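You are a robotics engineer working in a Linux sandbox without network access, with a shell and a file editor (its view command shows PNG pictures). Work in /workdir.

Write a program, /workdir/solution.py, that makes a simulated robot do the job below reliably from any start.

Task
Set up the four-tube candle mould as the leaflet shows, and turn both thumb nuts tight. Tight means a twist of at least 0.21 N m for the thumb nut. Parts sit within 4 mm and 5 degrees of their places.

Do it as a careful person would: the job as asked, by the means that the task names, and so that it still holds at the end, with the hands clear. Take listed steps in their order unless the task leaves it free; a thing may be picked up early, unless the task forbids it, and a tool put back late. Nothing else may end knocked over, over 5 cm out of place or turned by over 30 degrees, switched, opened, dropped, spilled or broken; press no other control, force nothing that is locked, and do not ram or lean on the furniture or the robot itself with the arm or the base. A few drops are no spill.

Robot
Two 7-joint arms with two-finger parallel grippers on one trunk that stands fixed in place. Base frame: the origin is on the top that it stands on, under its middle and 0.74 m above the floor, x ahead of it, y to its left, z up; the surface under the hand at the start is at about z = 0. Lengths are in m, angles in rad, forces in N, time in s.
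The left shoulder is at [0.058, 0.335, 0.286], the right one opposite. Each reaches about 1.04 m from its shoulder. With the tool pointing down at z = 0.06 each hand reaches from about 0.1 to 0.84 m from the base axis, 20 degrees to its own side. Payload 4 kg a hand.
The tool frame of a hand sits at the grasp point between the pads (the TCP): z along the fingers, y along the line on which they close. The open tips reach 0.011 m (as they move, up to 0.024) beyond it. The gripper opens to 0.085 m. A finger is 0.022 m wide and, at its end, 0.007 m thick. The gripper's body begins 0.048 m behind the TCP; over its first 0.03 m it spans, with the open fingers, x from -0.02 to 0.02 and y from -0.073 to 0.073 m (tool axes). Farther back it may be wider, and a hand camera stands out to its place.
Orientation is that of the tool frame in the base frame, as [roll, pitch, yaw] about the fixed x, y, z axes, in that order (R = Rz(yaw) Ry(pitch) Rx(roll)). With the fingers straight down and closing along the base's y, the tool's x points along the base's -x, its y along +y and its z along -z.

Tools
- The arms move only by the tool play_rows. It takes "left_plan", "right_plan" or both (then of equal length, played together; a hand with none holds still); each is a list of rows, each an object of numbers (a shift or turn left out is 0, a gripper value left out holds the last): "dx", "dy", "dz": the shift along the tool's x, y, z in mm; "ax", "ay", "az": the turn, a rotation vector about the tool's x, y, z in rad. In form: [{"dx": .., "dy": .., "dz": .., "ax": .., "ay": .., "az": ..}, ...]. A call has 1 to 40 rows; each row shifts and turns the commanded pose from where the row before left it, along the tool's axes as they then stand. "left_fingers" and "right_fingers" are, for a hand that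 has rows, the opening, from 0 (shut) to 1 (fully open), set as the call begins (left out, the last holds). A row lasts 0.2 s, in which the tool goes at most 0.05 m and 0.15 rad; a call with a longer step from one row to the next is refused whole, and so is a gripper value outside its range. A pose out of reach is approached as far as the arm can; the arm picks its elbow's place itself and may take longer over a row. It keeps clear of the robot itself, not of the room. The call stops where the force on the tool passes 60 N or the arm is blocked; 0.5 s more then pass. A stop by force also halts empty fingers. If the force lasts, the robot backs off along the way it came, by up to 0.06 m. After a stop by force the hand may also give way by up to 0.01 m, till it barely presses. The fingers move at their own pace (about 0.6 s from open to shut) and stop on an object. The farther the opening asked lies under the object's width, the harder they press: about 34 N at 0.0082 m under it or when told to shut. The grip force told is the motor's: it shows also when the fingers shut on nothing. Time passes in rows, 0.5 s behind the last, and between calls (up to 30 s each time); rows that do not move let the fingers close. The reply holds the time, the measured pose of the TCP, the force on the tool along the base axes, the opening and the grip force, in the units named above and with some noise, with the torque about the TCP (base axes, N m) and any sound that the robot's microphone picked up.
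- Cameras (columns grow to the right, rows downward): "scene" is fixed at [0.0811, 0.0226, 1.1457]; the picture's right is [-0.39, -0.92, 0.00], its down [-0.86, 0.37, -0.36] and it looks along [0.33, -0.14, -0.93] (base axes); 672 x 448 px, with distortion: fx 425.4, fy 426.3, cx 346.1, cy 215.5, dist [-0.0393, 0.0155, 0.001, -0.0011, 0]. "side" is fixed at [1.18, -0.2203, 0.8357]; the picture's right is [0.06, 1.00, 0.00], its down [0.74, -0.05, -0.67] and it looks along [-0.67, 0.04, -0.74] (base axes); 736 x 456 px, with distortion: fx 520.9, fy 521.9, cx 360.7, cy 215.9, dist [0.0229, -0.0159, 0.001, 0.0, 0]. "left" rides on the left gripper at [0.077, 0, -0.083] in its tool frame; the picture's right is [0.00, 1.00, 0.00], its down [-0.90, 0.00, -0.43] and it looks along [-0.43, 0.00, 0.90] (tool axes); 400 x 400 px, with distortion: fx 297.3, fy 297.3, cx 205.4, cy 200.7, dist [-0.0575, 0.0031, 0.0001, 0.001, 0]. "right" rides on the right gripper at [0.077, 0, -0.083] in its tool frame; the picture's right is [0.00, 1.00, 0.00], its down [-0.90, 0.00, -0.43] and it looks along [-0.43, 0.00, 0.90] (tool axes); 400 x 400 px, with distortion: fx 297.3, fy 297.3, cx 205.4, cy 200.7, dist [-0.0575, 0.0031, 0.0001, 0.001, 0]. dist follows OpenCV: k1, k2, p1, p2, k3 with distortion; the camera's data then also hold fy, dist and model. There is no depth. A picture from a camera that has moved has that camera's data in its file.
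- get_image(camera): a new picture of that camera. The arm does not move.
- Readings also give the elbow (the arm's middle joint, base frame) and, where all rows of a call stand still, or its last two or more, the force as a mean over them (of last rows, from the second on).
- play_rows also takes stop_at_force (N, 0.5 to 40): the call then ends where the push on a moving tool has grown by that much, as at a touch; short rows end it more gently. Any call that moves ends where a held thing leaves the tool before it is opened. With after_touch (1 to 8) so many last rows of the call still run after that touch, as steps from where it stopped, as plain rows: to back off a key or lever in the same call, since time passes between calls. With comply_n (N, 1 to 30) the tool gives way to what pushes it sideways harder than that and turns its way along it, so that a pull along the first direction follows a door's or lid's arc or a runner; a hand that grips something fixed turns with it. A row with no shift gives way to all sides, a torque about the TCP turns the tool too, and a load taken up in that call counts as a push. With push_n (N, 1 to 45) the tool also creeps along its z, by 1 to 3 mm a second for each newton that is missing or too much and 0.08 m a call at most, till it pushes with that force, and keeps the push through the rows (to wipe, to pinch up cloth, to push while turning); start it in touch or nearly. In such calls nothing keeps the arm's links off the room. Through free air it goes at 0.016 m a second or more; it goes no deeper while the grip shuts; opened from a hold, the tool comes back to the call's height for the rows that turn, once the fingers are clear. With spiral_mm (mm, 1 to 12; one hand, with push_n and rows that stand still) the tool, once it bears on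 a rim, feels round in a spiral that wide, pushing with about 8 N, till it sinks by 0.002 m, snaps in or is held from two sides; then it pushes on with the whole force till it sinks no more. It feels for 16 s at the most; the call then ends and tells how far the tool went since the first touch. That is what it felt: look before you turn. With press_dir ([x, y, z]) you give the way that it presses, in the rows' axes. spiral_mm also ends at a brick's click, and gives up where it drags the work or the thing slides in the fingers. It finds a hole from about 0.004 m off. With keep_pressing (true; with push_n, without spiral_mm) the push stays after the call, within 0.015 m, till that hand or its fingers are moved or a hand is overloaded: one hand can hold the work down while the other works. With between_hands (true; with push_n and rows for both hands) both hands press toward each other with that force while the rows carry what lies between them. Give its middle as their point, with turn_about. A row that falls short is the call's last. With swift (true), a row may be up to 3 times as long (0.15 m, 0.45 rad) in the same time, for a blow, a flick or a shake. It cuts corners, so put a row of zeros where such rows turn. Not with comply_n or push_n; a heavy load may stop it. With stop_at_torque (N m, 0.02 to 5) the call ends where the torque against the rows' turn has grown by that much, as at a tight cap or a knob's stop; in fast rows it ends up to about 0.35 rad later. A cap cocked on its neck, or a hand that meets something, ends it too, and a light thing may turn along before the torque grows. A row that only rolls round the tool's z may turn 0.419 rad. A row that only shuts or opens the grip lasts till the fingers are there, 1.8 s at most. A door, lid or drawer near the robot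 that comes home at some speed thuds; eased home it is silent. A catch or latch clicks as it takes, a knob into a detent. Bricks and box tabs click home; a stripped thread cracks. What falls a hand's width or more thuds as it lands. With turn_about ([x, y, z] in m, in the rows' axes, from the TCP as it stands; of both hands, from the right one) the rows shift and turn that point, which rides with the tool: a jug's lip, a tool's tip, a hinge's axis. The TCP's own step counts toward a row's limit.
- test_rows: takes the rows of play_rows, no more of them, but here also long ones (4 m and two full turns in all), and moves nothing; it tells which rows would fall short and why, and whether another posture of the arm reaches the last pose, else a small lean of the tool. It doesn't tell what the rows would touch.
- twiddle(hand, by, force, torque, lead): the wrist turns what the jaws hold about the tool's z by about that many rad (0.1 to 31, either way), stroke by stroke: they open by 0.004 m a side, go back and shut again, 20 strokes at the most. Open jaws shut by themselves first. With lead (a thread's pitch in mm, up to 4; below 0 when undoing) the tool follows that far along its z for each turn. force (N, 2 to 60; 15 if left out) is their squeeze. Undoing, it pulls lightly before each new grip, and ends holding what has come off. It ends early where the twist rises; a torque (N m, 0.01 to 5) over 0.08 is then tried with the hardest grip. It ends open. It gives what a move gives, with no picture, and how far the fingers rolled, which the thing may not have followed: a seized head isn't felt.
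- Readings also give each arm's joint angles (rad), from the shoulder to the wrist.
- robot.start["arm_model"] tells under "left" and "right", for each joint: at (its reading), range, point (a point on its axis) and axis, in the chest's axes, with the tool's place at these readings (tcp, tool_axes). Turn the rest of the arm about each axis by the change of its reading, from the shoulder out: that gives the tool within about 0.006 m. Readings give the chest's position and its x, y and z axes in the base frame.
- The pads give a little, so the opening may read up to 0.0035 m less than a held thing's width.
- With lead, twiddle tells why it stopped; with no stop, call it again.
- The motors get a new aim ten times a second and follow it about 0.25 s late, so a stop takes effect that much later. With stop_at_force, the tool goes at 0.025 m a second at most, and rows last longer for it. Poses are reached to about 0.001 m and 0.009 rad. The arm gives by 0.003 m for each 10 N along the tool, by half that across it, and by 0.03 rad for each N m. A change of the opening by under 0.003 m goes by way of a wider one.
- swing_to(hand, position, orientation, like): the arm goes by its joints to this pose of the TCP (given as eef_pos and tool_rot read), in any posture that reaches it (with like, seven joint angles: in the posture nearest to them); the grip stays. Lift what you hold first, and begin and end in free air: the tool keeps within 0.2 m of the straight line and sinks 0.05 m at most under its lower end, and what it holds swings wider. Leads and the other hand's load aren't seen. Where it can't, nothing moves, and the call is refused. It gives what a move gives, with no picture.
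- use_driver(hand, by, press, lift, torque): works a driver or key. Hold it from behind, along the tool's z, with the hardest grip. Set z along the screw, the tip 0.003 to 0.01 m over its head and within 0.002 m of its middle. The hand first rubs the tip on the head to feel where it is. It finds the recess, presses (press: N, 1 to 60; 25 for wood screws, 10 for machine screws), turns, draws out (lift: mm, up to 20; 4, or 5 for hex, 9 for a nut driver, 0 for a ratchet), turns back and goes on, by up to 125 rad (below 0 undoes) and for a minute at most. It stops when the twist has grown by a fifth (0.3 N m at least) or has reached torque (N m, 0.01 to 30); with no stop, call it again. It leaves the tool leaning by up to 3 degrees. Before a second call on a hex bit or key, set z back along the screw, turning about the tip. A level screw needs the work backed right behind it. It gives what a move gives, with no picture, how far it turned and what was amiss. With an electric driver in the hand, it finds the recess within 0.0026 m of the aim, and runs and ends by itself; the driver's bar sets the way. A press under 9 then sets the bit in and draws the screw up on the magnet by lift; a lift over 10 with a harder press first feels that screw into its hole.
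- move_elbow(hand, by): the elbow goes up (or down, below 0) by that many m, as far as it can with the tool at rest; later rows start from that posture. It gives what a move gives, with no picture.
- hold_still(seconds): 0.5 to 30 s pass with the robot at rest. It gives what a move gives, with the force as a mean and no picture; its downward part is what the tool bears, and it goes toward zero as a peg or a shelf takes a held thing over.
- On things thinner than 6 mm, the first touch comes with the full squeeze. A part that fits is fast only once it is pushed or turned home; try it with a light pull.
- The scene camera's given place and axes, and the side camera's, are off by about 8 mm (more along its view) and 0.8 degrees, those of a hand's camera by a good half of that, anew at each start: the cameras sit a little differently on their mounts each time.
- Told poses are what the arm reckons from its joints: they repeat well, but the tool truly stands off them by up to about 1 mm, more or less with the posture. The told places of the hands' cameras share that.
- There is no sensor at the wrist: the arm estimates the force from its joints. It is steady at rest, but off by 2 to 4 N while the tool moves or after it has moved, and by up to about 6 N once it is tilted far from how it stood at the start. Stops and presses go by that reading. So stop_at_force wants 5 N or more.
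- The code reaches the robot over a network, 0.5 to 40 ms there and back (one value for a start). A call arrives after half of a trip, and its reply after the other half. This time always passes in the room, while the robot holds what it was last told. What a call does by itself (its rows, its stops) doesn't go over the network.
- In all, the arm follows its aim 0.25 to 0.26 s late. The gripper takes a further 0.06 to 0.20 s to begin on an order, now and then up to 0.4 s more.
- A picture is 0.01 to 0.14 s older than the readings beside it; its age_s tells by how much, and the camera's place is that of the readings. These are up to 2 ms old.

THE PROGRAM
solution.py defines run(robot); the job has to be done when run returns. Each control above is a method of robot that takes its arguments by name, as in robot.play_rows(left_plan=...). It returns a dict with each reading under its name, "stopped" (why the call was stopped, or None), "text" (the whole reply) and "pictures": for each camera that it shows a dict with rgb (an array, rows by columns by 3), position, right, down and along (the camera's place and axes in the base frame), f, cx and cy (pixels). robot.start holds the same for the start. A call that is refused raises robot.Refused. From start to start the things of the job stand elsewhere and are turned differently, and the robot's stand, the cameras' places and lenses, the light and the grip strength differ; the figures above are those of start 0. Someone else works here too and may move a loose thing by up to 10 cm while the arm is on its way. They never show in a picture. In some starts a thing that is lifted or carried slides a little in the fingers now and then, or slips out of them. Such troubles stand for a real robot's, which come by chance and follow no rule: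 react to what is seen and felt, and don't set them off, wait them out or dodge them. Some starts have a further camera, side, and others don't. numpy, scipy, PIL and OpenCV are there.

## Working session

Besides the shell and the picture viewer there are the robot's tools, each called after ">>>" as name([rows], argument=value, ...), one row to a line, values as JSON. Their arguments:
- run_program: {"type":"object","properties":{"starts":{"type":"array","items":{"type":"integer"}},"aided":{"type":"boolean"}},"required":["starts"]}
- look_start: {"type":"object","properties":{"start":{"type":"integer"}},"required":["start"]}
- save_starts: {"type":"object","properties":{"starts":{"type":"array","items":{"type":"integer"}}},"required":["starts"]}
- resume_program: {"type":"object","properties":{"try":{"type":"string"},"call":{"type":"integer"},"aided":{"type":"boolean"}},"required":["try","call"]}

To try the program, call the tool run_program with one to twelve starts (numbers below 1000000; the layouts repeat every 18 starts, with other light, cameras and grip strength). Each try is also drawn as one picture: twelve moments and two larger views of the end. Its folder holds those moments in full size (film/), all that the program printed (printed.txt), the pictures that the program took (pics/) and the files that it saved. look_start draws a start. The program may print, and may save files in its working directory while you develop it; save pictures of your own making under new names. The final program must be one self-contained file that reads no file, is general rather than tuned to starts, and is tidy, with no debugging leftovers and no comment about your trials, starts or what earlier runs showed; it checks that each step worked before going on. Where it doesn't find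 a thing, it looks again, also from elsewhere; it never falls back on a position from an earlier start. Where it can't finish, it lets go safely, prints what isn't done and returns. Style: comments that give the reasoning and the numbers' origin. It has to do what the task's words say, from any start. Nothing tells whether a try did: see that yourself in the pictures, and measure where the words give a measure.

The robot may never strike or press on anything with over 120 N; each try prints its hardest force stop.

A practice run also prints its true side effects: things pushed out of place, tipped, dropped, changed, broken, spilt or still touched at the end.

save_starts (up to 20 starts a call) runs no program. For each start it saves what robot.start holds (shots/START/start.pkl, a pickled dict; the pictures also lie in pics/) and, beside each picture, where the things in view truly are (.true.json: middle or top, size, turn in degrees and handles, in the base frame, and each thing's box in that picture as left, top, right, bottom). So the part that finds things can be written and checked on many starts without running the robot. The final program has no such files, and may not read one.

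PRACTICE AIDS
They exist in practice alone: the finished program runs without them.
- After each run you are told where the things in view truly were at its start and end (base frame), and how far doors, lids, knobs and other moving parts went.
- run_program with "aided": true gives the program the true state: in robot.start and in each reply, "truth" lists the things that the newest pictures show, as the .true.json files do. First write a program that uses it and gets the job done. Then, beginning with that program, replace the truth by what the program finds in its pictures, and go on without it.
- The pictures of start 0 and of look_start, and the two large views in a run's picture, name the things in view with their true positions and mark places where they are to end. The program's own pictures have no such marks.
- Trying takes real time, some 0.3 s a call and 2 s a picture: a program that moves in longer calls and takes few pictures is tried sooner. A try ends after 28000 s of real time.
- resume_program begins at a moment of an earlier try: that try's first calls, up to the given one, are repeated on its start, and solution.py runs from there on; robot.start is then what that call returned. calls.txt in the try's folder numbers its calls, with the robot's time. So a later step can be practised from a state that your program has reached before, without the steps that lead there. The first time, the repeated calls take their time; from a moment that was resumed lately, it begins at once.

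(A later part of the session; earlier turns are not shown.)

View /workdir/dev/a.png

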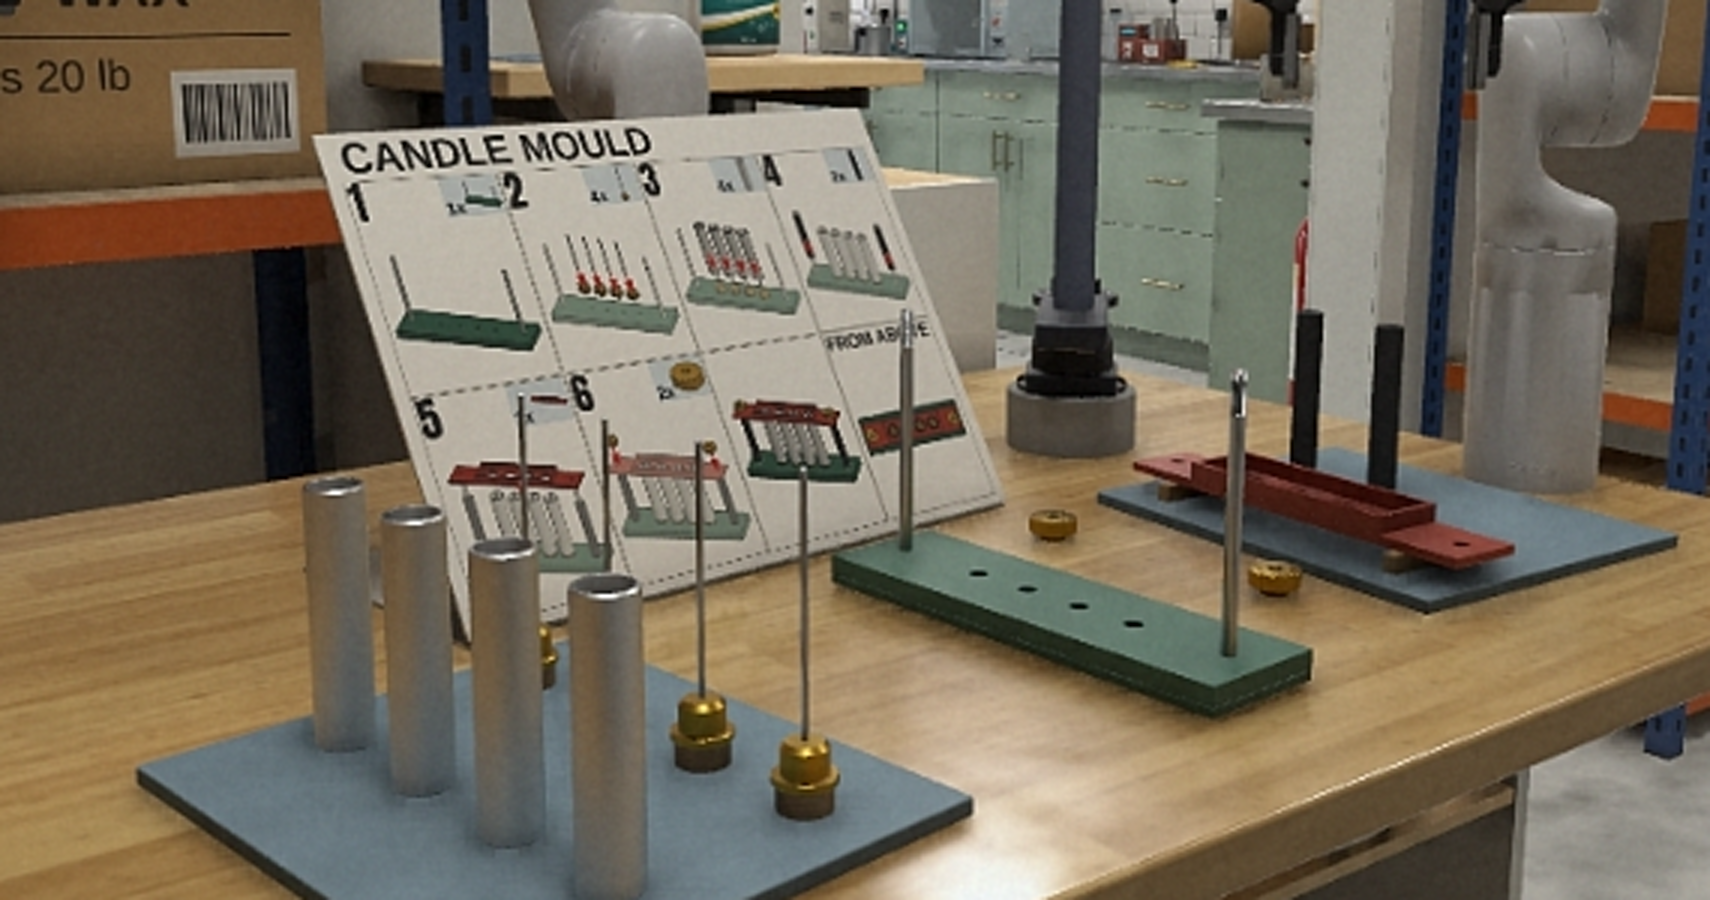

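View /workdir/dev/b.png

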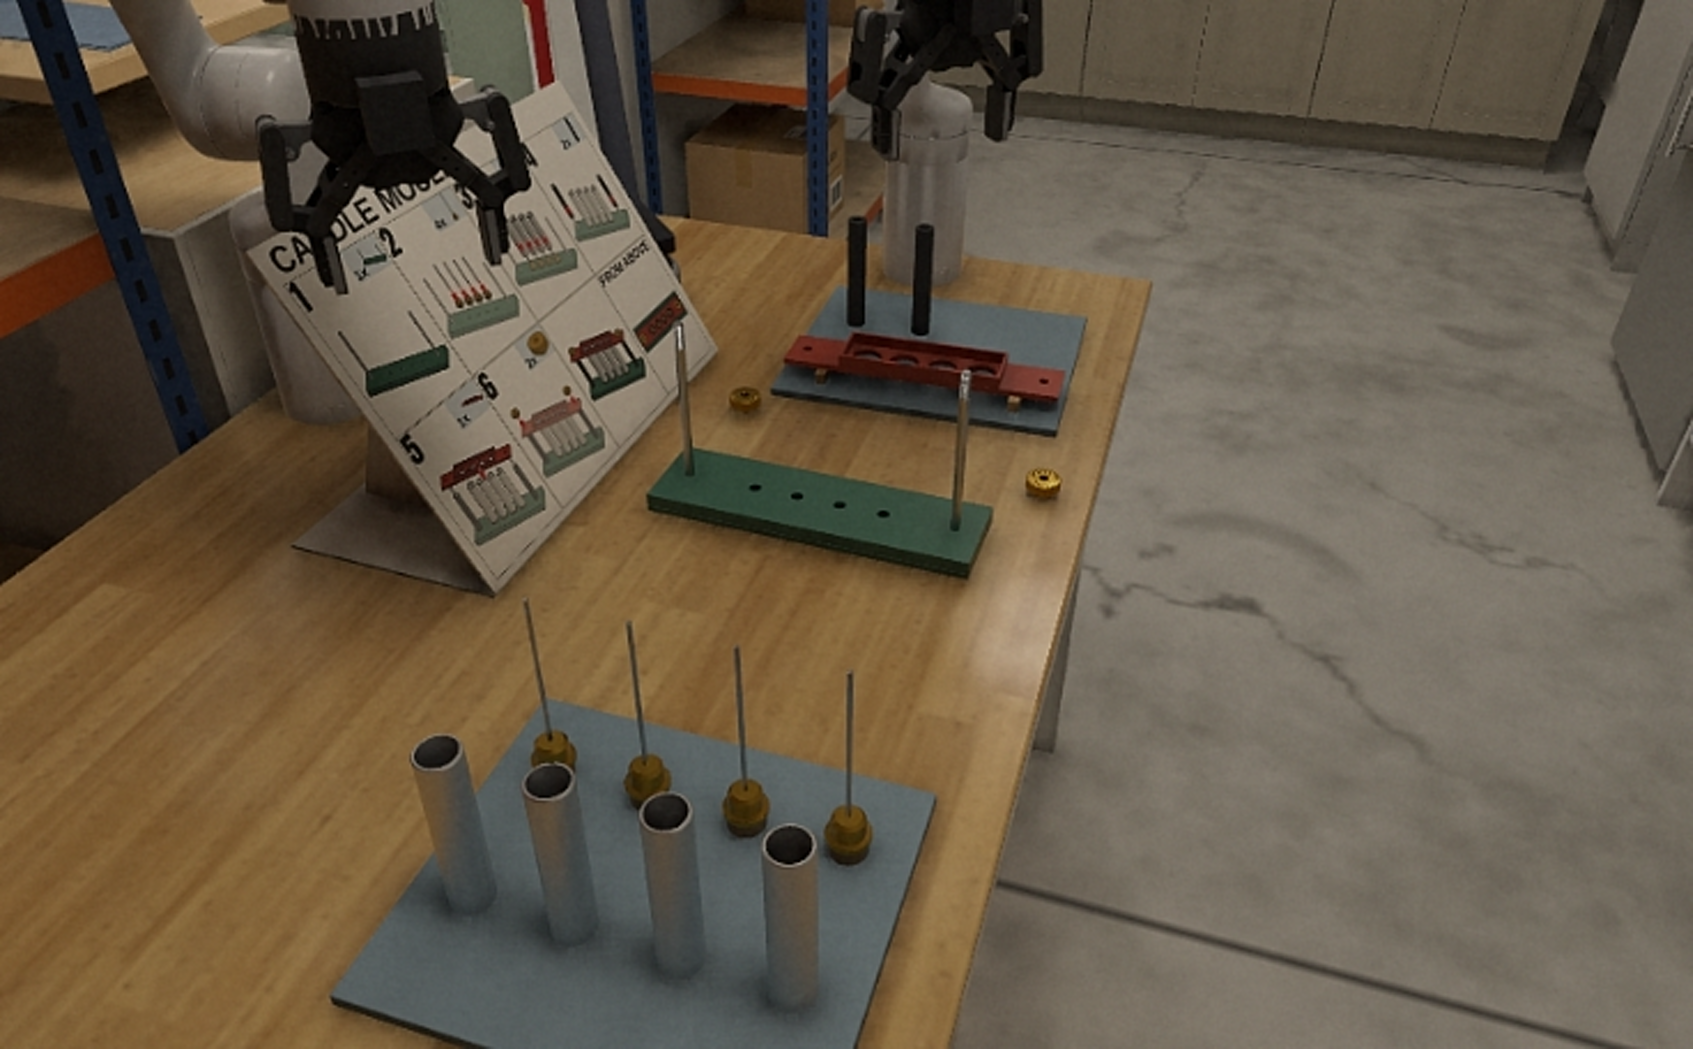

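```bash
cd /workdir; cat > dev/lib0.py <<'E'
import numpy as np, cv2, pickle, time
from scipy.spatial.transform import Rotation as Rot
np.set_printoptions(precision=4,suppress=True,linewidth=200)
def Rz(a): return Rot.from_rotvec([0,0,a]).as_matrix()
def Ry(a): return Rot.from_rotvec([0,a,0]).as_matrix()
def tool_R(cam_az, lean=0.0):
    """camera side toward azimuth cam_az; lean>0: fingers point toward the camera side (camera on top)"""
    return Rz(cam_az) @ Ry(-lean) @ np.diag([1.,-1,-1])
class Arm:
    def __init__(s,robot,name,st):
        s.r=robot; s.n=name; s.st=st
        s.sync()
    @property
    def last(s): return s.st['last']
    @property
    def pos(s): return np.array(s.last[s.n+'_eef_pos'])
    @property
    def R(s): return Rot.from_euler('xyz',s.last[s.n+'_tool_rot']).as_matrix()
    @property
    def F(s): return np.array(s.last[s.n+'_ft_force'])
    @property
    def gap(s): return s.last[s.n+'_finger_gap']
    def sync(s): s.cp=s.pos; s.cR=s.R
    def show(s,tag=''):
        L=s.last;n=s.n
        print(f"[{L['clock']:.1f}] {tag} {n} p",s.pos,'err',(s.pos-s.cp)*1e3,'rerr',Rot.from_matrix(s.R@s.cR.T).as_rotvec(),'F',L[n+'_ft_force'],'M',L[n+'_moment'],'gap',s.gap,L[n+'_grasp_force'],'q',L[n+'_joint angles'],'stop',L['stopped'], [l for l in L['text'].split('\n') if not l.startswith(('left_','right_','chest','clock'))])
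    def rows(s,p,R,step=0.04,astep=0.13,n=None):
        d=p-s.cp; rv=Rot.from_matrix(s.cR.T@R).as_rotvec()
        n=n or max(1,int(np.ceil(np.linalg.norm(d)/step)),int(np.ceil(np.linalg.norm(rv)/astep)))
        out=[];Rc=s.cR
        for i in range(n):
            v=Rc.T@d/n*1e3
            out.append(dict(zip(('dx','dy','dz','ax','ay','az'),map(float,[*v,*(rv/n)]))))
            Rc=Rc@Rot.from_rotvec(rv/n).as_matrix()
        return out
    def move(s,p=None,R=None,step=0.04,astep=0.13,fingers=None,still=0,n=None,tag='',**kw):
        p=s.cp if p is None else np.array(p,float); R=s.cR if R is None else R
        rows=s.rows(p,R,step,astep,n)+[{'dz':0.}]*still
        if fingers is not None: kw[s.n+'_fingers']=float(fingers)
        for i in range(0,len(rows),40):
            s.st['last']=s.r.play_rows(**{s.n+'_plan':rows[i:i+40]},**kw)
            if s.last['stopped']: break
        s.cp=p;s.cR=R
        s.show(tag)
        if s.last['stopped'] or 'push_n' in kw or 'comply_n' in kw: s.sync()
        return s.last
    def swing(s,p,R,like=None):
        kw={} if like is None else dict(like=list(map(float,like)))
        s.st['last']=s.r.swing_to(hand=s.n,position=list(map(float,p)),orientation=list(map(float,Rot.from_matrix(R).as_euler('xyz'))),**kw)
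        s.cp=np.array(p,float);s.cR=R; s.show('swing')
    def pic(s,cam=None):
        r=s.r.get_image(camera=cam or s.n)
        s.st['n']=s.st.get('n',0)+1
        pickle.dump(r,open(f"p{s.st['n']:03d}.pkl",'wb'))
        return r
def things(r,name): return [t for t in r['truth']['things'] if t['name']==name] if isinstance(r['truth'],dict) else [t for t in r['truth'] if t['name']==name]
E
cat dev/lib0.py > solution.py; cat >> solution.py <<'E'
def run(robot):
    st={'last':robot.start}
    print(dir(robot)); print(robot.start['truth'])
    L=Arm(robot,'left',st);R=Arm(robot,'right',st)
    b=things(robot.start,'mould base')[0]; c=np.array(b['centre']); yaw=np.radians(b['yaw'])
    t=time.time()
    r=L.move(L.cp+[0,0,0.02]); print(r['text'],r.keys(),r['pictures'].keys(),time.time()-t)
    r=L.pic(); print(r['text'],r.keys(),r['pictures'].keys(),time.time()-t)
    for i in range(4): L.move(L.cp+[0,0,0.0])
    L.move([c[0],c[1],0.21]); L.pic()
    L.move(fingers=0.3,still=3); L.pic()
    L.move(fingers=0.,still=3); L.pic()
    L.move(R=tool_R(np.radians(139)),fingers=1); L.pic()
    L.move([c[0],c[1],0.10]); L.pic(); L.pic('side')
    L.move([c[0],c[1],0.06]); L.pic(); L.pic('side')
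    L.move([c[0],c[1],0.22])
    p=np.array(things(robot.start,'top plate')[0]['centre'])
    L.move([p[0],p[1],0.22]);L.pic()
    L.move([p[0],p[1],0.12]);L.pic()
    L.move([p[0],p[1],0.22])
    p=np.array(things(robot.start,'thumb nut')[0]['centre'])
    L.move([p[0],p[1],0.22]);L.move([p[0],p[1],0.04]);L.pic()
    L.move([p[0],p[1],0.22])
    p=np.array(things(robot.start,'spacer sleeve')[0]['centre'])
    print(robot.test_rows(left_plan=L.rows(np.array([p[0],p[1],0.16]),L.cR))['text'])
    L.move(R=tool_R(np.radians(-120)))
    L.move(R=tool_R(np.radians(-45)))
    print(robot.test_rows(left_plan=L.rows(np.array([p[0],p[1],0.16]),L.cR)))
    L.move([p[0],p[1],0.22]);L.pic();L.move([p[0],p[1],0.16]);L.pic();L.pic('side')
    L.move([p[0],p[1],0.3])
    pins=things(robot.start,'wick pin');tubes=things(robot.start,'mould tube')
    p=np.array(pins[1]['centre'])
    R.move([0.55,-0.35,0.3])
    R.move([p[0]-0.03,p[1],0.19],tool_R(np.radians(190),-0.4));R.pic();R.pic('side')
    R.move([0.55,-0.3,0.3],tool_R(np.radians(190),0))
    print(robot.test_rows(right_plan=R.rows(R.cp,tool_R(np.radians(20))))['text'])
    print(robot.test_rows(right_plan=R.rows(R.cp,tool_R(np.radians(0))))['text'])
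    R.swing(R.cp,tool_R(np.radians(10),0.5))
    R.move([p[0],p[1],0.19]);R.pic();R.pic('side')
    p=np.array(tubes[0]['centre'])
    R.move([p[0],p[1],0.19]);R.pic()
    R.move([p[0],p[1],0.19],tool_R(np.radians(10),0.9));R.pic();R.pic('side')
    R.move([0.55,-0.2,0.3],tool_R(np.radians(40),0))
    R.move([0.40,-0.2,0.24],tool_R(np.radians(40),-0.4));R.pic()
    R.move([0.30,-0.1,0.24],tool_R(np.radians(40),-0.4));R.pic()
E
```

```text
(no output)
```

>>> run_program(starts=[6], aided=true)

```text
start 6: the program ran to its end; ended at 61 s after 61 calls; force stops 0; side effects: none; picture: runs/003_start6/film.png
truly, at the start (base frame, m): mould base middle [0.438, 0.0, 0.082], turned -131.0 degrees; wick pin middle [0.699, -0.094, 0.083], turned 143.0 degrees; mould tube middle [0.778, -0.155, 0.069], turned 143.0 degrees; wick pin middle [0.659, -0.147, 0.083], turned 143.0 degrees; mould tube middle [0.738, -0.207, 0.069], turned 143.0 degrees; wick pin middle [0.619, -0.199, 0.083], turned 143.0 degrees; mould tube middle [0.698, -0.26, 0.069], turned 143.0 degrees; wick pin middle [0.579, -0.251, 0.083], turned 143.0 degrees; mould tube middle [0.658, -0.312, 0.069], turned 143.0 degrees; top plate middle [0.241, 0.156, 0.03], turned -138.0 degrees; spacer sleeve middle [0.155, 0.214, 0.068], turned 132.0 degrees; spacer sleeve middle [0.103, 0.167, 0.068], turned 132.0 degrees; thumb nut middle [0.353, 0.126, 0.008], turned 63.0 degrees; thumb nut middle [0.261, -0.005, 0.008], turned 133.0 degrees; stock carton middle [0.077, -0.789, 0.311], turned 136.0 degrees; pan board middle [0.197, 0.204, 0.012], turned 132.0 degrees
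truly, at the end (base frame, m): mould base middle [0.438, 0.0, 0.082], turned -131.0 degrees; wick pin middle [0.699, -0.094, 0.083], turned 143.0 degrees; mould tube middle [0.778, -0.155, 0.069], turned 143.0 degrees; wick pin middle [0.659, -0.147, 0.083], turned 143.0 degrees; mould tube middle [0.738, -0.207, 0.069], turned 143.0 degrees; wick pin middle [0.619, -0.199, 0.083], turned 143.0 degrees; mould tube middle [0.698, -0.26, 0.069], turned 143.0 degrees; wick pin middle [0.579, -0.251, 0.083], turned 143.0 degrees; mould tube middle [0.658, -0.312, 0.069], turned 143.0 degrees; top plate middle [0.241, 0.156, 0.03], turned -138.0 degrees; spacer sleeve middle [0.155, 0.214, 0.068], turned 132.0 degrees; spacer sleeve middle [0.103, 0.167, 0.068], turned 132.0 degrees; thumb nut middle [0.353, 0.126, 0.008], turned 63.0 degrees; thumb nut middle [0.261, -0.005, 0.008], turned 133.0 degrees; mould leaflet middle [0.293, -0.246, 0.133], turned 141.0 degrees; pan board middle [0.197, 0.204, 0.012], turned 132.0 degrees
n about the tool's z of: [0.524, -6.283]"]
[42.4]  right p [ 0.549  -0.2996  0.3004] err [-1.   0.4  0.4] rerr [ 0.0051 -0.0082  0.0021] F [-1.1, 1.3, 0.6] M [-0.31, -0.31, -0.04] gap 0.0853 0.0 q [0.464, 0.482, 0.674, 1.333, -0.302, 1.421, -2.77] stop None ["right joints allow a turn about the tool's z of: [0.873, -6.283]"]
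right hand would fall short: row 8, 9, 10, 11, 12, 13, 14, 15, 16, 17, 18, 19, 20, 21, 22, 23 (row 8: joint 6, 7 at its end (1 is at the shoulder); short by 0.001 m and 0.105 rad; another posture of the arm reaches the last pose)
every row is in reach
[50.9] swing right p [ 0.5501 -0.3002  0.2994] err [ 0.1 -0.2 -0.6] rerr [ 0.0017 -0.0017 -0.0048] F [-0.9, 0.7, -1.3] M [-0.24, -0.16, -0.14] gap 0.0853 0.0 q [-0.707, 0.227, -0.86, 1.843, 0.222, 0.653, -0.068] stop None []
[52.6]  right p [ 0.6593 -0.1463  0.19  ] err [0.3 0.7 0. ] rerr [-0.0002 -0.001  -0.0057] F [-1.0, 1.2, 0.2] M [-0.5, -0.27, -0.24] gap 0.0853 0.0 q [0.031, 0.614, -0.478, 1.613, 0.71, 0.569, -0.726] stop None ["right joints allow a turn about the tool's z of: [3.84, -4.189]"]
[53.7]  right p [ 0.7777 -0.1551  0.1898] err [-0.3 -0.1 -0.2] rerr [ 0.0026  0.0035 -0.0038] F [-1.0, 0.7, 0.0] M [-0.41, -0.35, -0.04] gap 0.0853 0.0 q [0.01, 0.859, -0.525, 1.148, 0.644, 0.773, -0.471] stop None ["right joints allow a turn about the tool's z of: [3.491, -3.84]"]
[55.6]  right p [ 0.7774 -0.1544  0.19  ] err [-0.6  0.6  0. ] rerr [ 0.0017  0.0033 -0.0007] F [-0.1, 1.9, 0.3] M [-0.45, -0.21, -0.26] gap 0.0853 0.1 q [0.508, 0.73, 0.382, 1.651, 0.855, -0.166, -1.073] stop None ["right joints allow a turn about the tool's z of: [5.934, -6.109]"]
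[58.4]  right p [ 0.5498 -0.2006  0.3   ] err [-0.2 -0.6  0. ] rerr [ 0.006  -0.0015  0.0019] F [-0.8, 1.4, 1.5] M [-0.33, -0.25, -0.11] gap 0.0853 0.1 q [-0.206, 0.623, -0.88, 1.225, 0.464, 1.491, 0.091] stop None ["right joints allow a turn about the tool's z of: [3.491, -3.316]"]
[60.0]  right p [ 0.3997 -0.2006  0.2397] err [-0.3 -0.6 -0.3] rerr [ 0.0017 -0.0012 -0.0004] F [-0.5, 0.0, 1.3] M [0.18, -0.11, 0.03] gap 0.0853 0.1 q [-0.049, 0.62, -0.822, 1.511, 0.414, 1.613, -0.14] stop None ["right joints allow a turn about the tool's z of: [3.316, -3.665]"]
[61.3]  right p [ 0.2999 -0.1001  0.2402] err [-0.1 -0.1  0.2] rerr [ 0.0002 -0.0025  0.0005] F [-0.9, -0.8, 0.2] M [0.4, -0.15, -0.08] gap 0.0853 0.2 q [0.195, 0.576, -0.873, 1.602, 0.293, 1.543, -0.433] stop None ["right joints allow a turn about the tool's z of: [2.967, -4.189]"]
```

```bash
cd /workdir; ls runs/003_start6 runs/003_start6/*/ | head -150 | tr '\n' ' '; cat runs/003_start6/printed.txt | cut -c1-420 | head -110; head -20 runs/003_start6/calls.txt
```

```text
runs/003_start6: calls.txt film film.png p001.pkl p002.pkl p003.pkl p004.pkl p005.pkl p006.pkl p007.pkl p008.pkl p009.pkl p010.pkl p011.pkl p012.pkl p013.pkl p014.pkl p015.pkl p016.pkl p017.pkl p018.pkl p019.pkl p020.pkl p021.pkl p022.pkl p023.pkl p024.pkl pics printed.txt solution.py  runs/003_start6/film/: 00_0s.png 01_6s.png 02_12s.png 03_12s.png 04_18s.png 05_24s.png 06_31s.png 07_39s.png 08_51s.png 09_51s.png 10_58s.png 11_61s.png  runs/003_start6/pics/: 000_left.json 000_left.png 000_right.json 000_right.png 000_scene.json 000_scene.png 000_side.json 000_side.png 002_left.json 002_left.png 009_left.json 009_left.png 011_left.json 011_left.png 013_left.json 013_left.png 016_left.json 016_left.png 018_left.json 018_left.png 019_side.json 019_side.png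 021_left.json 021_left.png 022_side.json 022_side.png 026_left.json 026_left.png 028_left.json 028_left.png 033_left.json 033_left.png 041_left.json 041_left.png 043_left.json 043_left.png 044_side.json 044_side.png 049_right.json 049_right.png 050_side.json 050_side.png 057_right.json 057_right.png 058_side.json 058_side.png 060_right.json 060_right.png 062_right.json 062_right.png 063_side.json 063_side.png 067_right.json 067_right.png 069_right.json 069_right.png ['Refused', '__class__', '__delattr__', '__dict__', '__dir__', '__doc__', '__eq__', '__firstlineno__', '__format__', '__ge__', '__getattr__', '__getattribute__', '__getstate__', '__gt__', '__hash__', '__init__', '__init_subclass__', '__le__', '__lt__', '__module__', '__ne__', '__new__', '__reduce__', '__reduce_ex__', '__repr__', '__setattr__', '__sizeof__', '__static_attributes__', '__str__', '__subclasshook__', '__w
[{'name': 'mould base', 'centre': [0.438, 0.0, 0.082], 'size': [0.28, 0.08, 0.164], 'yaw': -131.0, 'tilt': 0, 'foot_top_z': [0.0, 0.164]}, {'name': 'wick pin', 'centre': [0.699, -0.094, 0.083], 'size': [0.029, 0.029, 0.144], 'yaw': 143.0, 'tilt': 0, 'foot_top_z': [0.011, 0.155]}, {'name': 'mould tube', 'centre': [0.778, -0.155, 0.069], 'size': [0.027, 0.027, 0.12], 'yaw': 143.0, 'tilt': 0, 'foot_top_z': [0.009, 0.129
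[1.2]  left p [0.4311 0.1616 0.3261] err [-0.2  0.3  0. ] rerr [0. 0. 0.] F [1.0, 0.3, -1.9] M [-0.3, -0.05, 0.06] gap 0.0853 0.1 q [-0.126, 0.323, -0.759, 1.504, 0.223, 1.403, 2.494] stop None ["left joints allow a turn about the tool's z of: [1.396, -5.76]"]
clock: 1.2
left_eef_pos: [0.4311, 0.1616, 0.3261]
left_tool_rot: [-3.142, 0.0, -3.14]
left_ft_force: [1.0, 0.3, -1.9]
left_moment: [-0.3, -0.05, 0.06]
left_finger_gap: 0.0853
left_grasp_force: 0.1
left_joint angles: [-0.126, 0.323, -0.759, 1.504, 0.223, 1.403, 2.494]
left_elbow: [0.187, 0.353, 0.686]
right_eef_pos: [0.3887, -0.6707, 0.3418]
right_tool_rot: [-3.141, 0.0, -3.142]
right_ft_force: [-0.4, 1.2, 0.2]
right_moment: [-0.21, -0.12, 0.0]
right_finger_gap: 0.0853
right_grasp_force: 0.1
right_joint angles: [-0.579, 0.396, 0.36, 1.265, -0.136, 1.504, -2.218]
right_elbow: [0.1941, -0.425, 0.673]
left joints allow a turn about the tool's z of: [1.396, -5.76]
chest position: [-0.0003, 0.0001, 0.2858]
chest axes: [[1.0, 0.0, 0.0], [0.0, 1.0, 0.0], [0.0, 0.0, 1.0]] dict_keys(['stopped', 'text', 'clock', 'left_eef_pos', 'left_tool_rot', 'left_ft_force', 'left_moment', 'left_finger_gap', 'left_grasp_force', 'left_joint angles', 'left_elbow', 'right_eef_pos', 'right_tool_rot', 'right_ft_force', 'right_moment', 'right_finger_gap', 'right_grasp_force', 'right_joint angles', 'right_elbow', "left joints allow a turn about
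taken dict_keys(['stopped', 'text', 'taken', 'truth', 'pictures']) dict_keys(['left']) 1.5296761989593506
[2.0]  left p [0.4311 0.1617 0.326 ] err [-0.2  0.4 -0.1] rerr [0. 0. 0.] F [1.0, 0.4, -1.5] M [-0.3, -0.04, 0.06] gap 0.0853 0.0 q [-0.126, 0.323, -0.759, 1.504, 0.223, 1.403, 2.494] stop None ["left joints allow a turn about the tool's z of: [1.396, -5.76]"]
[2.7]  left p [0.4311 0.1617 0.326 ] err [-0.2  0.4 -0.1] rerr [0. 0. 0.] F [0.9, 0.2, -1.4] M [-0.28, -0.09, 0.05] gap 0.0853 0.1 q [-0.126, 0.323, -0.759, 1.504, 0.223, 1.403, 2.494] stop None ["left joints allow a turn about the tool's z of: [1.396, -5.76]"]
[3.4]  left p [0.4311 0.1616 0.326 ] err [-0.2  0.3 -0.1] rerr [0. 0. 0.] F [0.9, 0.3, -1.0] M [-0.29, -0.07, 0.04] gap 0.0853 0.1 q [-0.126, 0.323, -0.759, 1.504, 0.223, 1.403, 2.494] stop None ["left joints allow a turn about the tool's z of: [1.396, -5.76]"]
[4.1]  left p [0.4311 0.1617 0.326 ] err [-0.2  0.4 -0.1] rerr [0. 0. 0.] F [1.1, 0.5, -0.9] M [-0.31, -0.03, 0.07] gap 0.0853 0.2 q [-0.126, 0.323, -0.759, 1.504, 0.223, 1.403, 2.494] stop None ["left joints allow a turn about the tool's z of: [1.396, -5.76]"]
[6.4]  left p [0.4385 0.0006 0.211 ] err [0.5 0.6 1. ] rerr [0. 0. 0.] F [-0.2, 0.9, -0.3] M [-0.08, -0.34, -0.05] gap 0.0853 0.1 q [0.316, 0.635, -0.684, 1.435, 0.412, 1.216, 2.093] stop None ["left joints allow a turn about the tool's z of: [1.396, -6.283]"]
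[9.1]  left p [0.4377 0.0003 0.2098] err [-0.3  0.3 -0.2] rerr [0. 0. 0.] F [0.3, 0.8, -0.2] M [-0.05, -0.27, 0.0] gap 0.0252 0.0 q [0.318, 0.635, -0.684, 1.44, 0.412, 1.213, 2.089] stop None ["left joints allow a turn about the tool's z of: [1.396, -6.283]"]
[10.6]  left p [ 0.4379 -0.0002  0.2102] err [-0.1 -0.2  0.2] rerr [0. 0. 0.] F [0.2, 1.0, -0.1] M [-0.17, -0.28, 0.05] gap 0.0 24.1 q [0.319, 0.635, -0.684, 1.436, 0.412, 1.216, 2.089] stop None ["left joints allow a turn about the tool's z of: [1.396, -6.283]"]
[12.4]  left p [ 0.4376 -0.0005  0.2101] err [-0.4 -0.5  0.1] rerr [ 0.0039  0.0006 -0.    ] F [-0.8, 2.0, -1.7] M [-0.2, -0.35, 0.02] gap 0.0853 0.1 q [0.237, 0.696, -0.864, 1.429, 0.538, 1.267, 2.709] stop None ["left joints allow a turn about the tool's z of: [0.698, -6.283]"]
[13.5]  left p [ 0.4384 -0.0007  0.0998] err [ 0.4 -0.7 -0.2] rerr [0.0001 0.0026 0.002 ] F [0.2, 1.0, 0.0] M [-0.15, -0.11, -0.07] gap 0.0853 0.0 q [0.269, 0.831, -0.778, 1.58, 0.656, 1.012, 2.611] stop None ["left joints allow a turn about the tool's z of: [0.698, -6.283]"]
[14.5]  left p [0.4375 0.     0.0598] err [-0.5  0.  -0.2] rerr [0.0001 0.0026 0.002 ] F [2.0, 2.6, 0.3] M [-0.35, 0.09, 0.17] gap 0.0853 0.1 q [0.288, 0.887, -0.737, 1.616, 0.707, 0.927, 2.571] stop None ["left joints allow a turn about the tool's z of: [0.698, -6.283]"]
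[15.9]  left p [0.4382 0.0003 0.2201] err [0.2 0.3 0.1] rerr [-0.0025 -0.0005  0.002 ] F [1.2, -0.1, -0.3] M [0.06, 0.03, -0.06] gap 0.0853 0.1 q [0.225, 0.686, -0.883, 1.417, 0.534, 1.286, 2.712] stop None ["left joints allow a turn about the tool's z of: [0.698, -6.283]"]
[18.3]  left p [0.2409 0.1563 0.2201] err [-0.1  0.3  0.1] rerr [ 0.0004 -0.0004  0.004 ] F [1.0, 1.2, -0.7] M [-0.02, -0.01, -0.01] gap 0.0853 0.0 q [-0.649, 0.042, -1.41, 2.164, 0.049, 0.972, 3.067] stop None ["left joints allow a turn about the tool's z of: [1.571, -6.109]"]
[19.6]  left p [0.241  0.1562 0.1205] err [0.  0.2 0.5] rerr [0.0021 0.0048 0.002 ] F [1.6, 0.3, 1.5] M [-0.09, 0.17, -0.2] gap 0.0853 0.0 q [-0.042, 0.375, -0.995, 2.356, 0.529, 0.648, 2.498] stop None ["left joints allow a turn about the tool's z of: [1.745, -6.283]"]
[20.9]  left p [0.2408 0.156  0.2196] err [-0.2  0.  -0.4] rerr [-0.0009 -0.0019  0.003 ] F [0.6, 0.9, -0.5] M [-0.18, -0.21, -0.05] gap 0.0853 0.0 q [-0.679, 0.056, -1.452, 2.166, 0.068, 0.969, 3.042] stop None ["left joints allow a turn about the tool's z of: [1.571, -6.109]"]
[22.2]  left p [0.353  0.1261 0.2196] err [ 0.   0.1 -0.4] rerr [-0.0002  0.0068  0.002 ] F [2.2, 0.2, -0.2] M [0.1, 0.16, 0.05] gap 0.0853 0.1 q [-0.213, 0.431, -1.11, 1.885, 0.428, 1.1, 2.791] stop None ["left joints allow a turn about the tool's z of: [1.047, -6.283]"]
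[23.9]  left p [0.3521 0.1261 0.0399] err [-0.9  0.1 -0.1] rerr [0.0001 0.0026 0.002 ] F [-0.6, -0.3, -0.7] M [-0.14, -0.3, 0.06] gap 0.0853 0.0 q [0.094, 0.726, -0.73, 2.129, 0.866, 0.616, 2.405] stop None ["left joints allow a turn about the tool's z of: [1.047, -6.283]"]
[25.4]  left p [0.3526 0.1262 0.2204] err [-0.4  0.2  0.4] rerr [-0.0017 -0.0025  0.002 ] F [1.4, 1.3, -0.3] M [-0.11, -0.02, -0.03] gap 0.0853 0.0 q [-0.22, 0.422, -1.115, 1.892, 0.429, 1.091, 2.789] stop None ["left joints allow a turn about the tool's z of: [1.047, -6.283]"]
left hand would fall short: row 6 (row 6: the arm would meet the robot's body; short by 0.016 m and 0.0 rad; no clear posture reaches the last pose from here; it does with the tool turned by [-0.017, 0.262, 0.0] rad about the base axes)
[28.8]  left p [0.3531 0.1262 0.2205] err [0.1 0.2 0.5] rerr [ 0.0001  0.0041 -0.0006] F [2.1, 0.1, -0.7] M [0.01, 0.22, 0.06] gap 0.0853 0.0 q [0.072, 0.286, -0.665, 1.894, 0.202, 1.033, 1.274] stop None ["left joints allow a turn about the tool's z of: [2.793, -4.538]"]
[31.5]  left p [0.353  0.1263 0.2195] err [ 0.   0.3 -0.5] rerr [ 0.0054 -0.0025  0.0014] F [2.4, 1.4, -0.9] M [-0.3, 0.05, -0.04] gap 0.0853 0.0 q [0.281, 0.244, -0.4, 1.904, 0.117, 1.014, 0.051] stop None ["left joints allow a turn about the tool's z of: [4.189, -3.316]"]
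{'stopped': None, 'text': 'every row is in reach', 'every row is in reach': '', 'truth': [{'name': 'mould base', 'centre': [0.438, 0.0, 0.082], 'size': [0.28, 0.08, 0.164], 'yaw': -131.0, 'tilt': 0, 'foot_top_z': [0.0, 0.164]}, {'name': 'wick pin', 'centre': [0.699, -0.094, 0.083], 'size': [0.029, 0.029, 0.144], 'yaw': 143.0, 'tilt': 0, 'foot_top_z': [0.011, 0.155]}, {'name': 'mould tube', 'centre': [0.778, -0.155, 0
[33.2]  left p [0.1548 0.2143 0.2196] err [-0.2  0.3 -0.4] rerr [-0.001  -0.0032 -0.0016] F [2.2, 2.0, 0.1] M [-0.12, 0.09, 0.02] gap 0.0853 0.1 q [0.281, -0.325, -0.405, 2.386, -0.141, 1.056, 0.19] stop None ["left joints allow a turn about the tool's z of: [3.316, -2.618]"]
[34.8]  left p [0.1547 0.214  0.1594] err [-0.3  0.  -0.6] rerr [ 0.0025  0.0017 -0.0016] F [0.9, 1.9, 1.3] M [-0.22, -0.05, 0.11] gap 0.0853 0.0 q [-0.042, -0.188, -0.75, 2.531, -0.187, 0.761, 0.225] stop None ["left joints allow a turn about the tool's z of: [2.793, -2.443]"]
[36.2]  left p [0.1541 0.2143 0.2994] err [-0.9  0.3 -0.6] rerr [-0.0024 -0.0032 -0.0036] F [0.3, 1.5, -0.2] M [-0.13, -0.15, 0.05] gap 0.0853 0.0 q [0.089, -0.45, -0.419, 2.159, -0.182, 1.398, 0.349] stop None ["left joints allow a turn about the tool's z of: [4.014, -2.443]"]
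[38.7]  right p [ 0.5496 -0.3491  0.2993] err [-0.4  0.9 -0.7] rerr [-0.003   0.004   0.0008] F [-0.4, 0.9, -0.3] M [-0.19, -0.15, -0.02] gap 0.0853 0.1 q [0.084, 0.445, 0.201, 1.311, -0.082, 1.396, -3.03] stop None ["right joints allow a turn about the tool's z of: [0.175, -6.283]"]
[40.6]  right p [ 0.6284 -0.1464  0.1904] err [-0.6  0.6  0.4] rerr [-0.0021  0.0037 -0.0026] F [0.1, 0.1, -0.2] M [-0.23, -0.03, -0.11] gap 0.0853 0.0 q [0.656, 0.564, 0.482, 1.621, -0.349, 0.635, -3.016] stop None ["right joints allow a turn about the tool's z of: [0.524, -6.283]"]
[42.4]  right p [ 0.549  -0.2996  0.3004] err [-1.   0.4  0.4] rerr [ 0.0051 -0.0082  0.0021] F [-1.1, 1.3, 0.6] M [-0.31, -0.31, -0.04] gap 0.0853 0.0 q [0.464, 0.482, 0.674, 1.333, -0.302, 1.421, -2.77] stop None ["right joints allow a turn about the tool's z of: [0.873, -6.283]"]
right hand would fall short: row 8, 9, 10, 11, 12, 13, 14, 15, 16, 17, 18, 19, 20, 21, 22, 23 (row 8: joint 6, 7 at its end (1 is at the shoulder); short by 0.001 m and 0.105 rad; another posture of the arm reaches the last pose)
every row is in reach
[50.9] swing right p [ 0.5501 -0.3002  0.2994] err [ 0.1 -0.2 -0.6] rerr [ 0.0017 -0.0017 -0.0048] F [-0.9, 0.7, -1.3] M [-0.24, -0.16, -0.14] gap 0.0853 0.0 q [-0.707, 0.227, -0.86, 1.843, 0.222, 0.653, -0.068] stop None []
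[52.6]  right p [ 0.6593 -0.1463  0.19  ] err [0.3 0.7 0. ] rerr [-0.0002 -0.001  -0.0057] F [-1.0, 1.2, 0.2] M [-0.5, -0.27, -0.24] gap 0.0853 0.0 q [0.031, 0.614, -0.478, 1.613, 0.71, 0.569, -0.726] stop None ["right joints allow a turn about the tool's z of: [3.84, -4.189]"]
[53.7]  right p [ 0.7777 -0.1551  0.1898] err [-0.3 -0.1 -0.2] rerr [ 0.0026  0.0035 -0.0038] F [-1.0, 0.7, 0.0] M [-0.41, -0.35, -0.04] gap 0.0853 0.0 q [0.01, 0.859, -0.525, 1.148, 0.644, 0.773, -0.471] stop None ["right joints allow a turn about the tool's z of: [3.491, -3.84]"]
[55.6]  right p [ 0.7774 -0.1544  0.19  ] err [-0.6  0.6  0. ] rerr [ 0.0017  0.0033 -0.0007] F [-0.1, 1.9, 0.3] M [-0.45, -0.21, -0.26] gap 0.0853 0.1 q [0.508, 0.73, 0.382, 1.651, 0.855, -0.166, -1.073] stop None ["right joints allow a turn about the tool's z of: [5.934, -6.109]"]
[58.4]  right p [ 0.5498 -0.2006  0.3   ] err [-0.2 -0.6  0. ] rerr [ 0.006  -0.0015  0.0019] F [-0.8, 1.4, 1.5] M [-0.33, -0.25, -0.11] gap 0.0853 0.1 q [-0.206, 0.623, -0.88, 1.225, 0.464, 1.491, 0.091] stop None ["right joints allow a turn about the tool's z of: [3.491, -3.316]"]
[60.0]  right p [ 0.3997 -0.2006  0.2397] err [-0.3 -0.6 -0.3] rerr [ 0.0017 -0.0012 -0.0004] F [-0.5, 0.0, 1.3] M [0.18, -0.11, 0.03] gap 0.0853 0.1 q [-0.049, 0.62, -0.822, 1.511, 0.414, 1.613, -0.14] stop None ["right joints allow a turn about the tool's z of: [3.316, -3.665]"]
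[61.3]  right p [ 0.2999 -0.1001  0.2402] err [-0.1 -0.1  0.2] rerr [ 0.0002 -0.0025  0.0005] F [-0.9, -0.8, 0.2] M [0.4, -0.15, -0.08] gap 0.0853 0.2 q [0.195, 0.576, -0.873, 1.602, 0.293, 1.543, -0.433] stop None ["right joints allow a turn about the tool's z of: [2.967, -4.189]"]
1 1.2 s play_rows
2 1.3 s get_image
3 2.0 s play_rows
4 2.7 s play_rows
5 3.4 s play_rows
6 4.1 s play_rows
7 6.4 s play_rows
8 6.4 s get_image
9 9.1 s play_rows
10 9.1 s get_image
11 10.6 s play_rows
12 10.7 s get_image
13 12.4 s play_rows
14 12.4 s get_image
15 13.5 s play_rows
16 13.5 s get_image
17 13.6 s get_image
18 14.5 s play_rows
19 14.5 s get_image
20 14.6 s get_image
```

View /workdir/runs/003_start6/film.png

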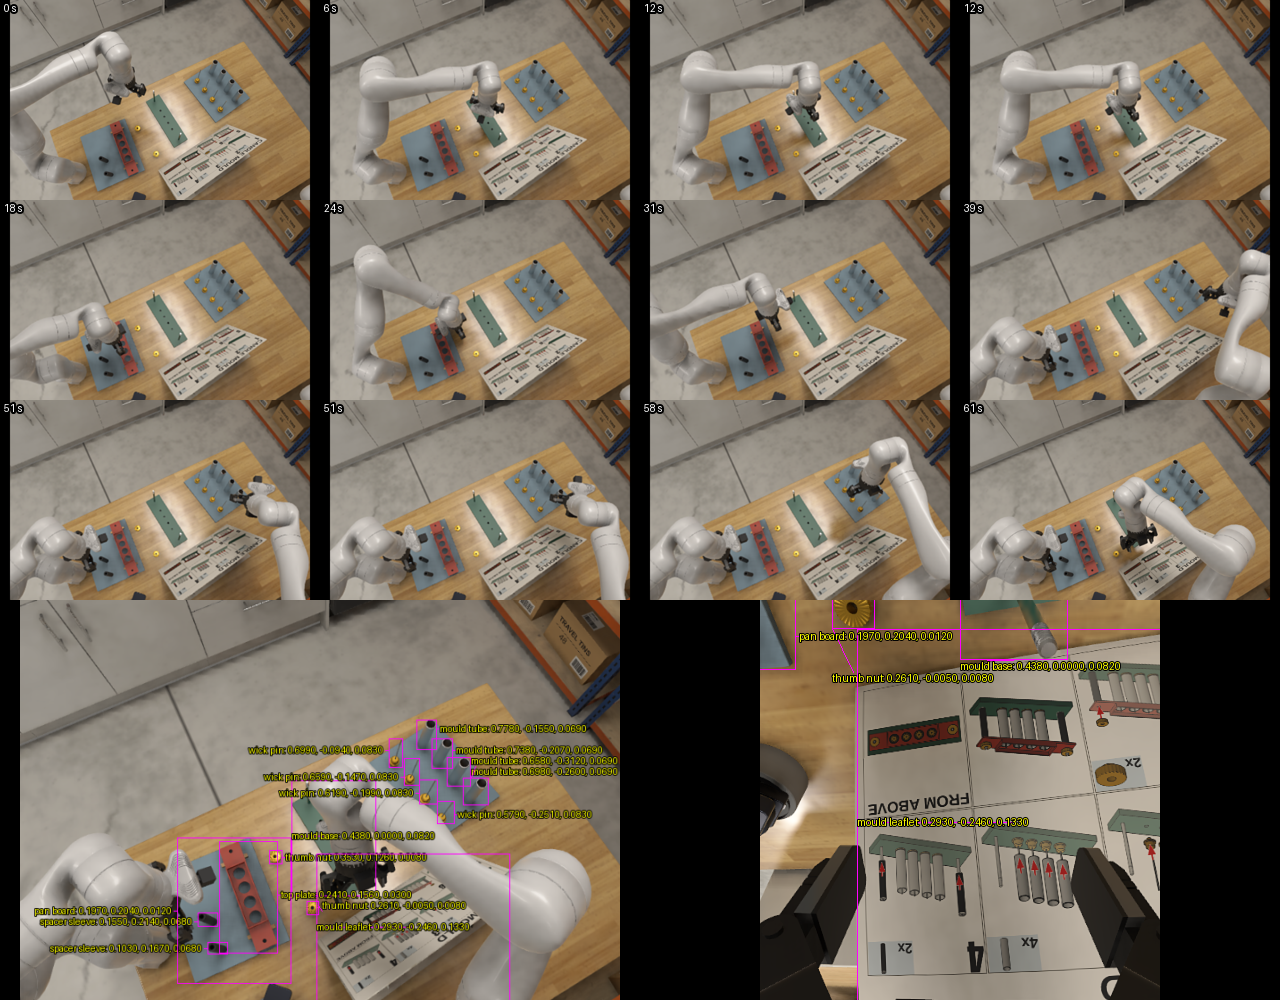

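```bash
cd /workdir; cat > dev/grid.py <<'E'
import sys,cv2,numpy as np,glob,os
# usage: grid.py out cols scale files...
out,cols,sc=sys.argv[1],int(sys.argv[2]),float(sys.argv[3])
ims=[]
for f in sys.argv[4:]:
    im=cv2.imread(f); im=cv2.resize(im,None,fx=sc,fy=sc,interpolation=cv2.INTER_CUBIC if sc>1 else cv2.INTER_AREA)
    cv2.putText(im,os.path.basename(f)[:-4],(4,16),0,0.55,(0,255,255),1); ims.append(im)
h=max(i.shape[0] for i in ims);w=max(i.shape[1] for i in ims)
G=np.zeros((h*((len(ims)+cols-1)//cols),w*cols,3),np.uint8)
for k,i in enumerate(ims): G[k//cols*h:k//cols*h+i.shape[0],k%cols*w:k%cols*w+i.shape[1]]=i
cv2.imwrite(out,G)
E
cd runs/003_start6/pics; python3 /workdir/dev/grid.py /workdir/dev/a.png 4 1 009_left.png 011_left.png 013_left.png 016_left.png 018_left.png 021_left.png 026_left.png 028_left.png 033_left.png 041_left.png 043_left.png 049_right.png 057_right.png 060_right.png 062_right.png 067_right.png
python3 -c "
import cv2,numpy as np
a=[cv2.resize(cv2.imread(f)[::-1,::-1],None,fx=2,fy=2,interpolation=cv2.INTER_CUBIC) for f in ('067_right.png','069_right.png')]
cv2.imwrite('/workdir/dev/b.png',np.hstack(a))"
```

```text
(no output)
```

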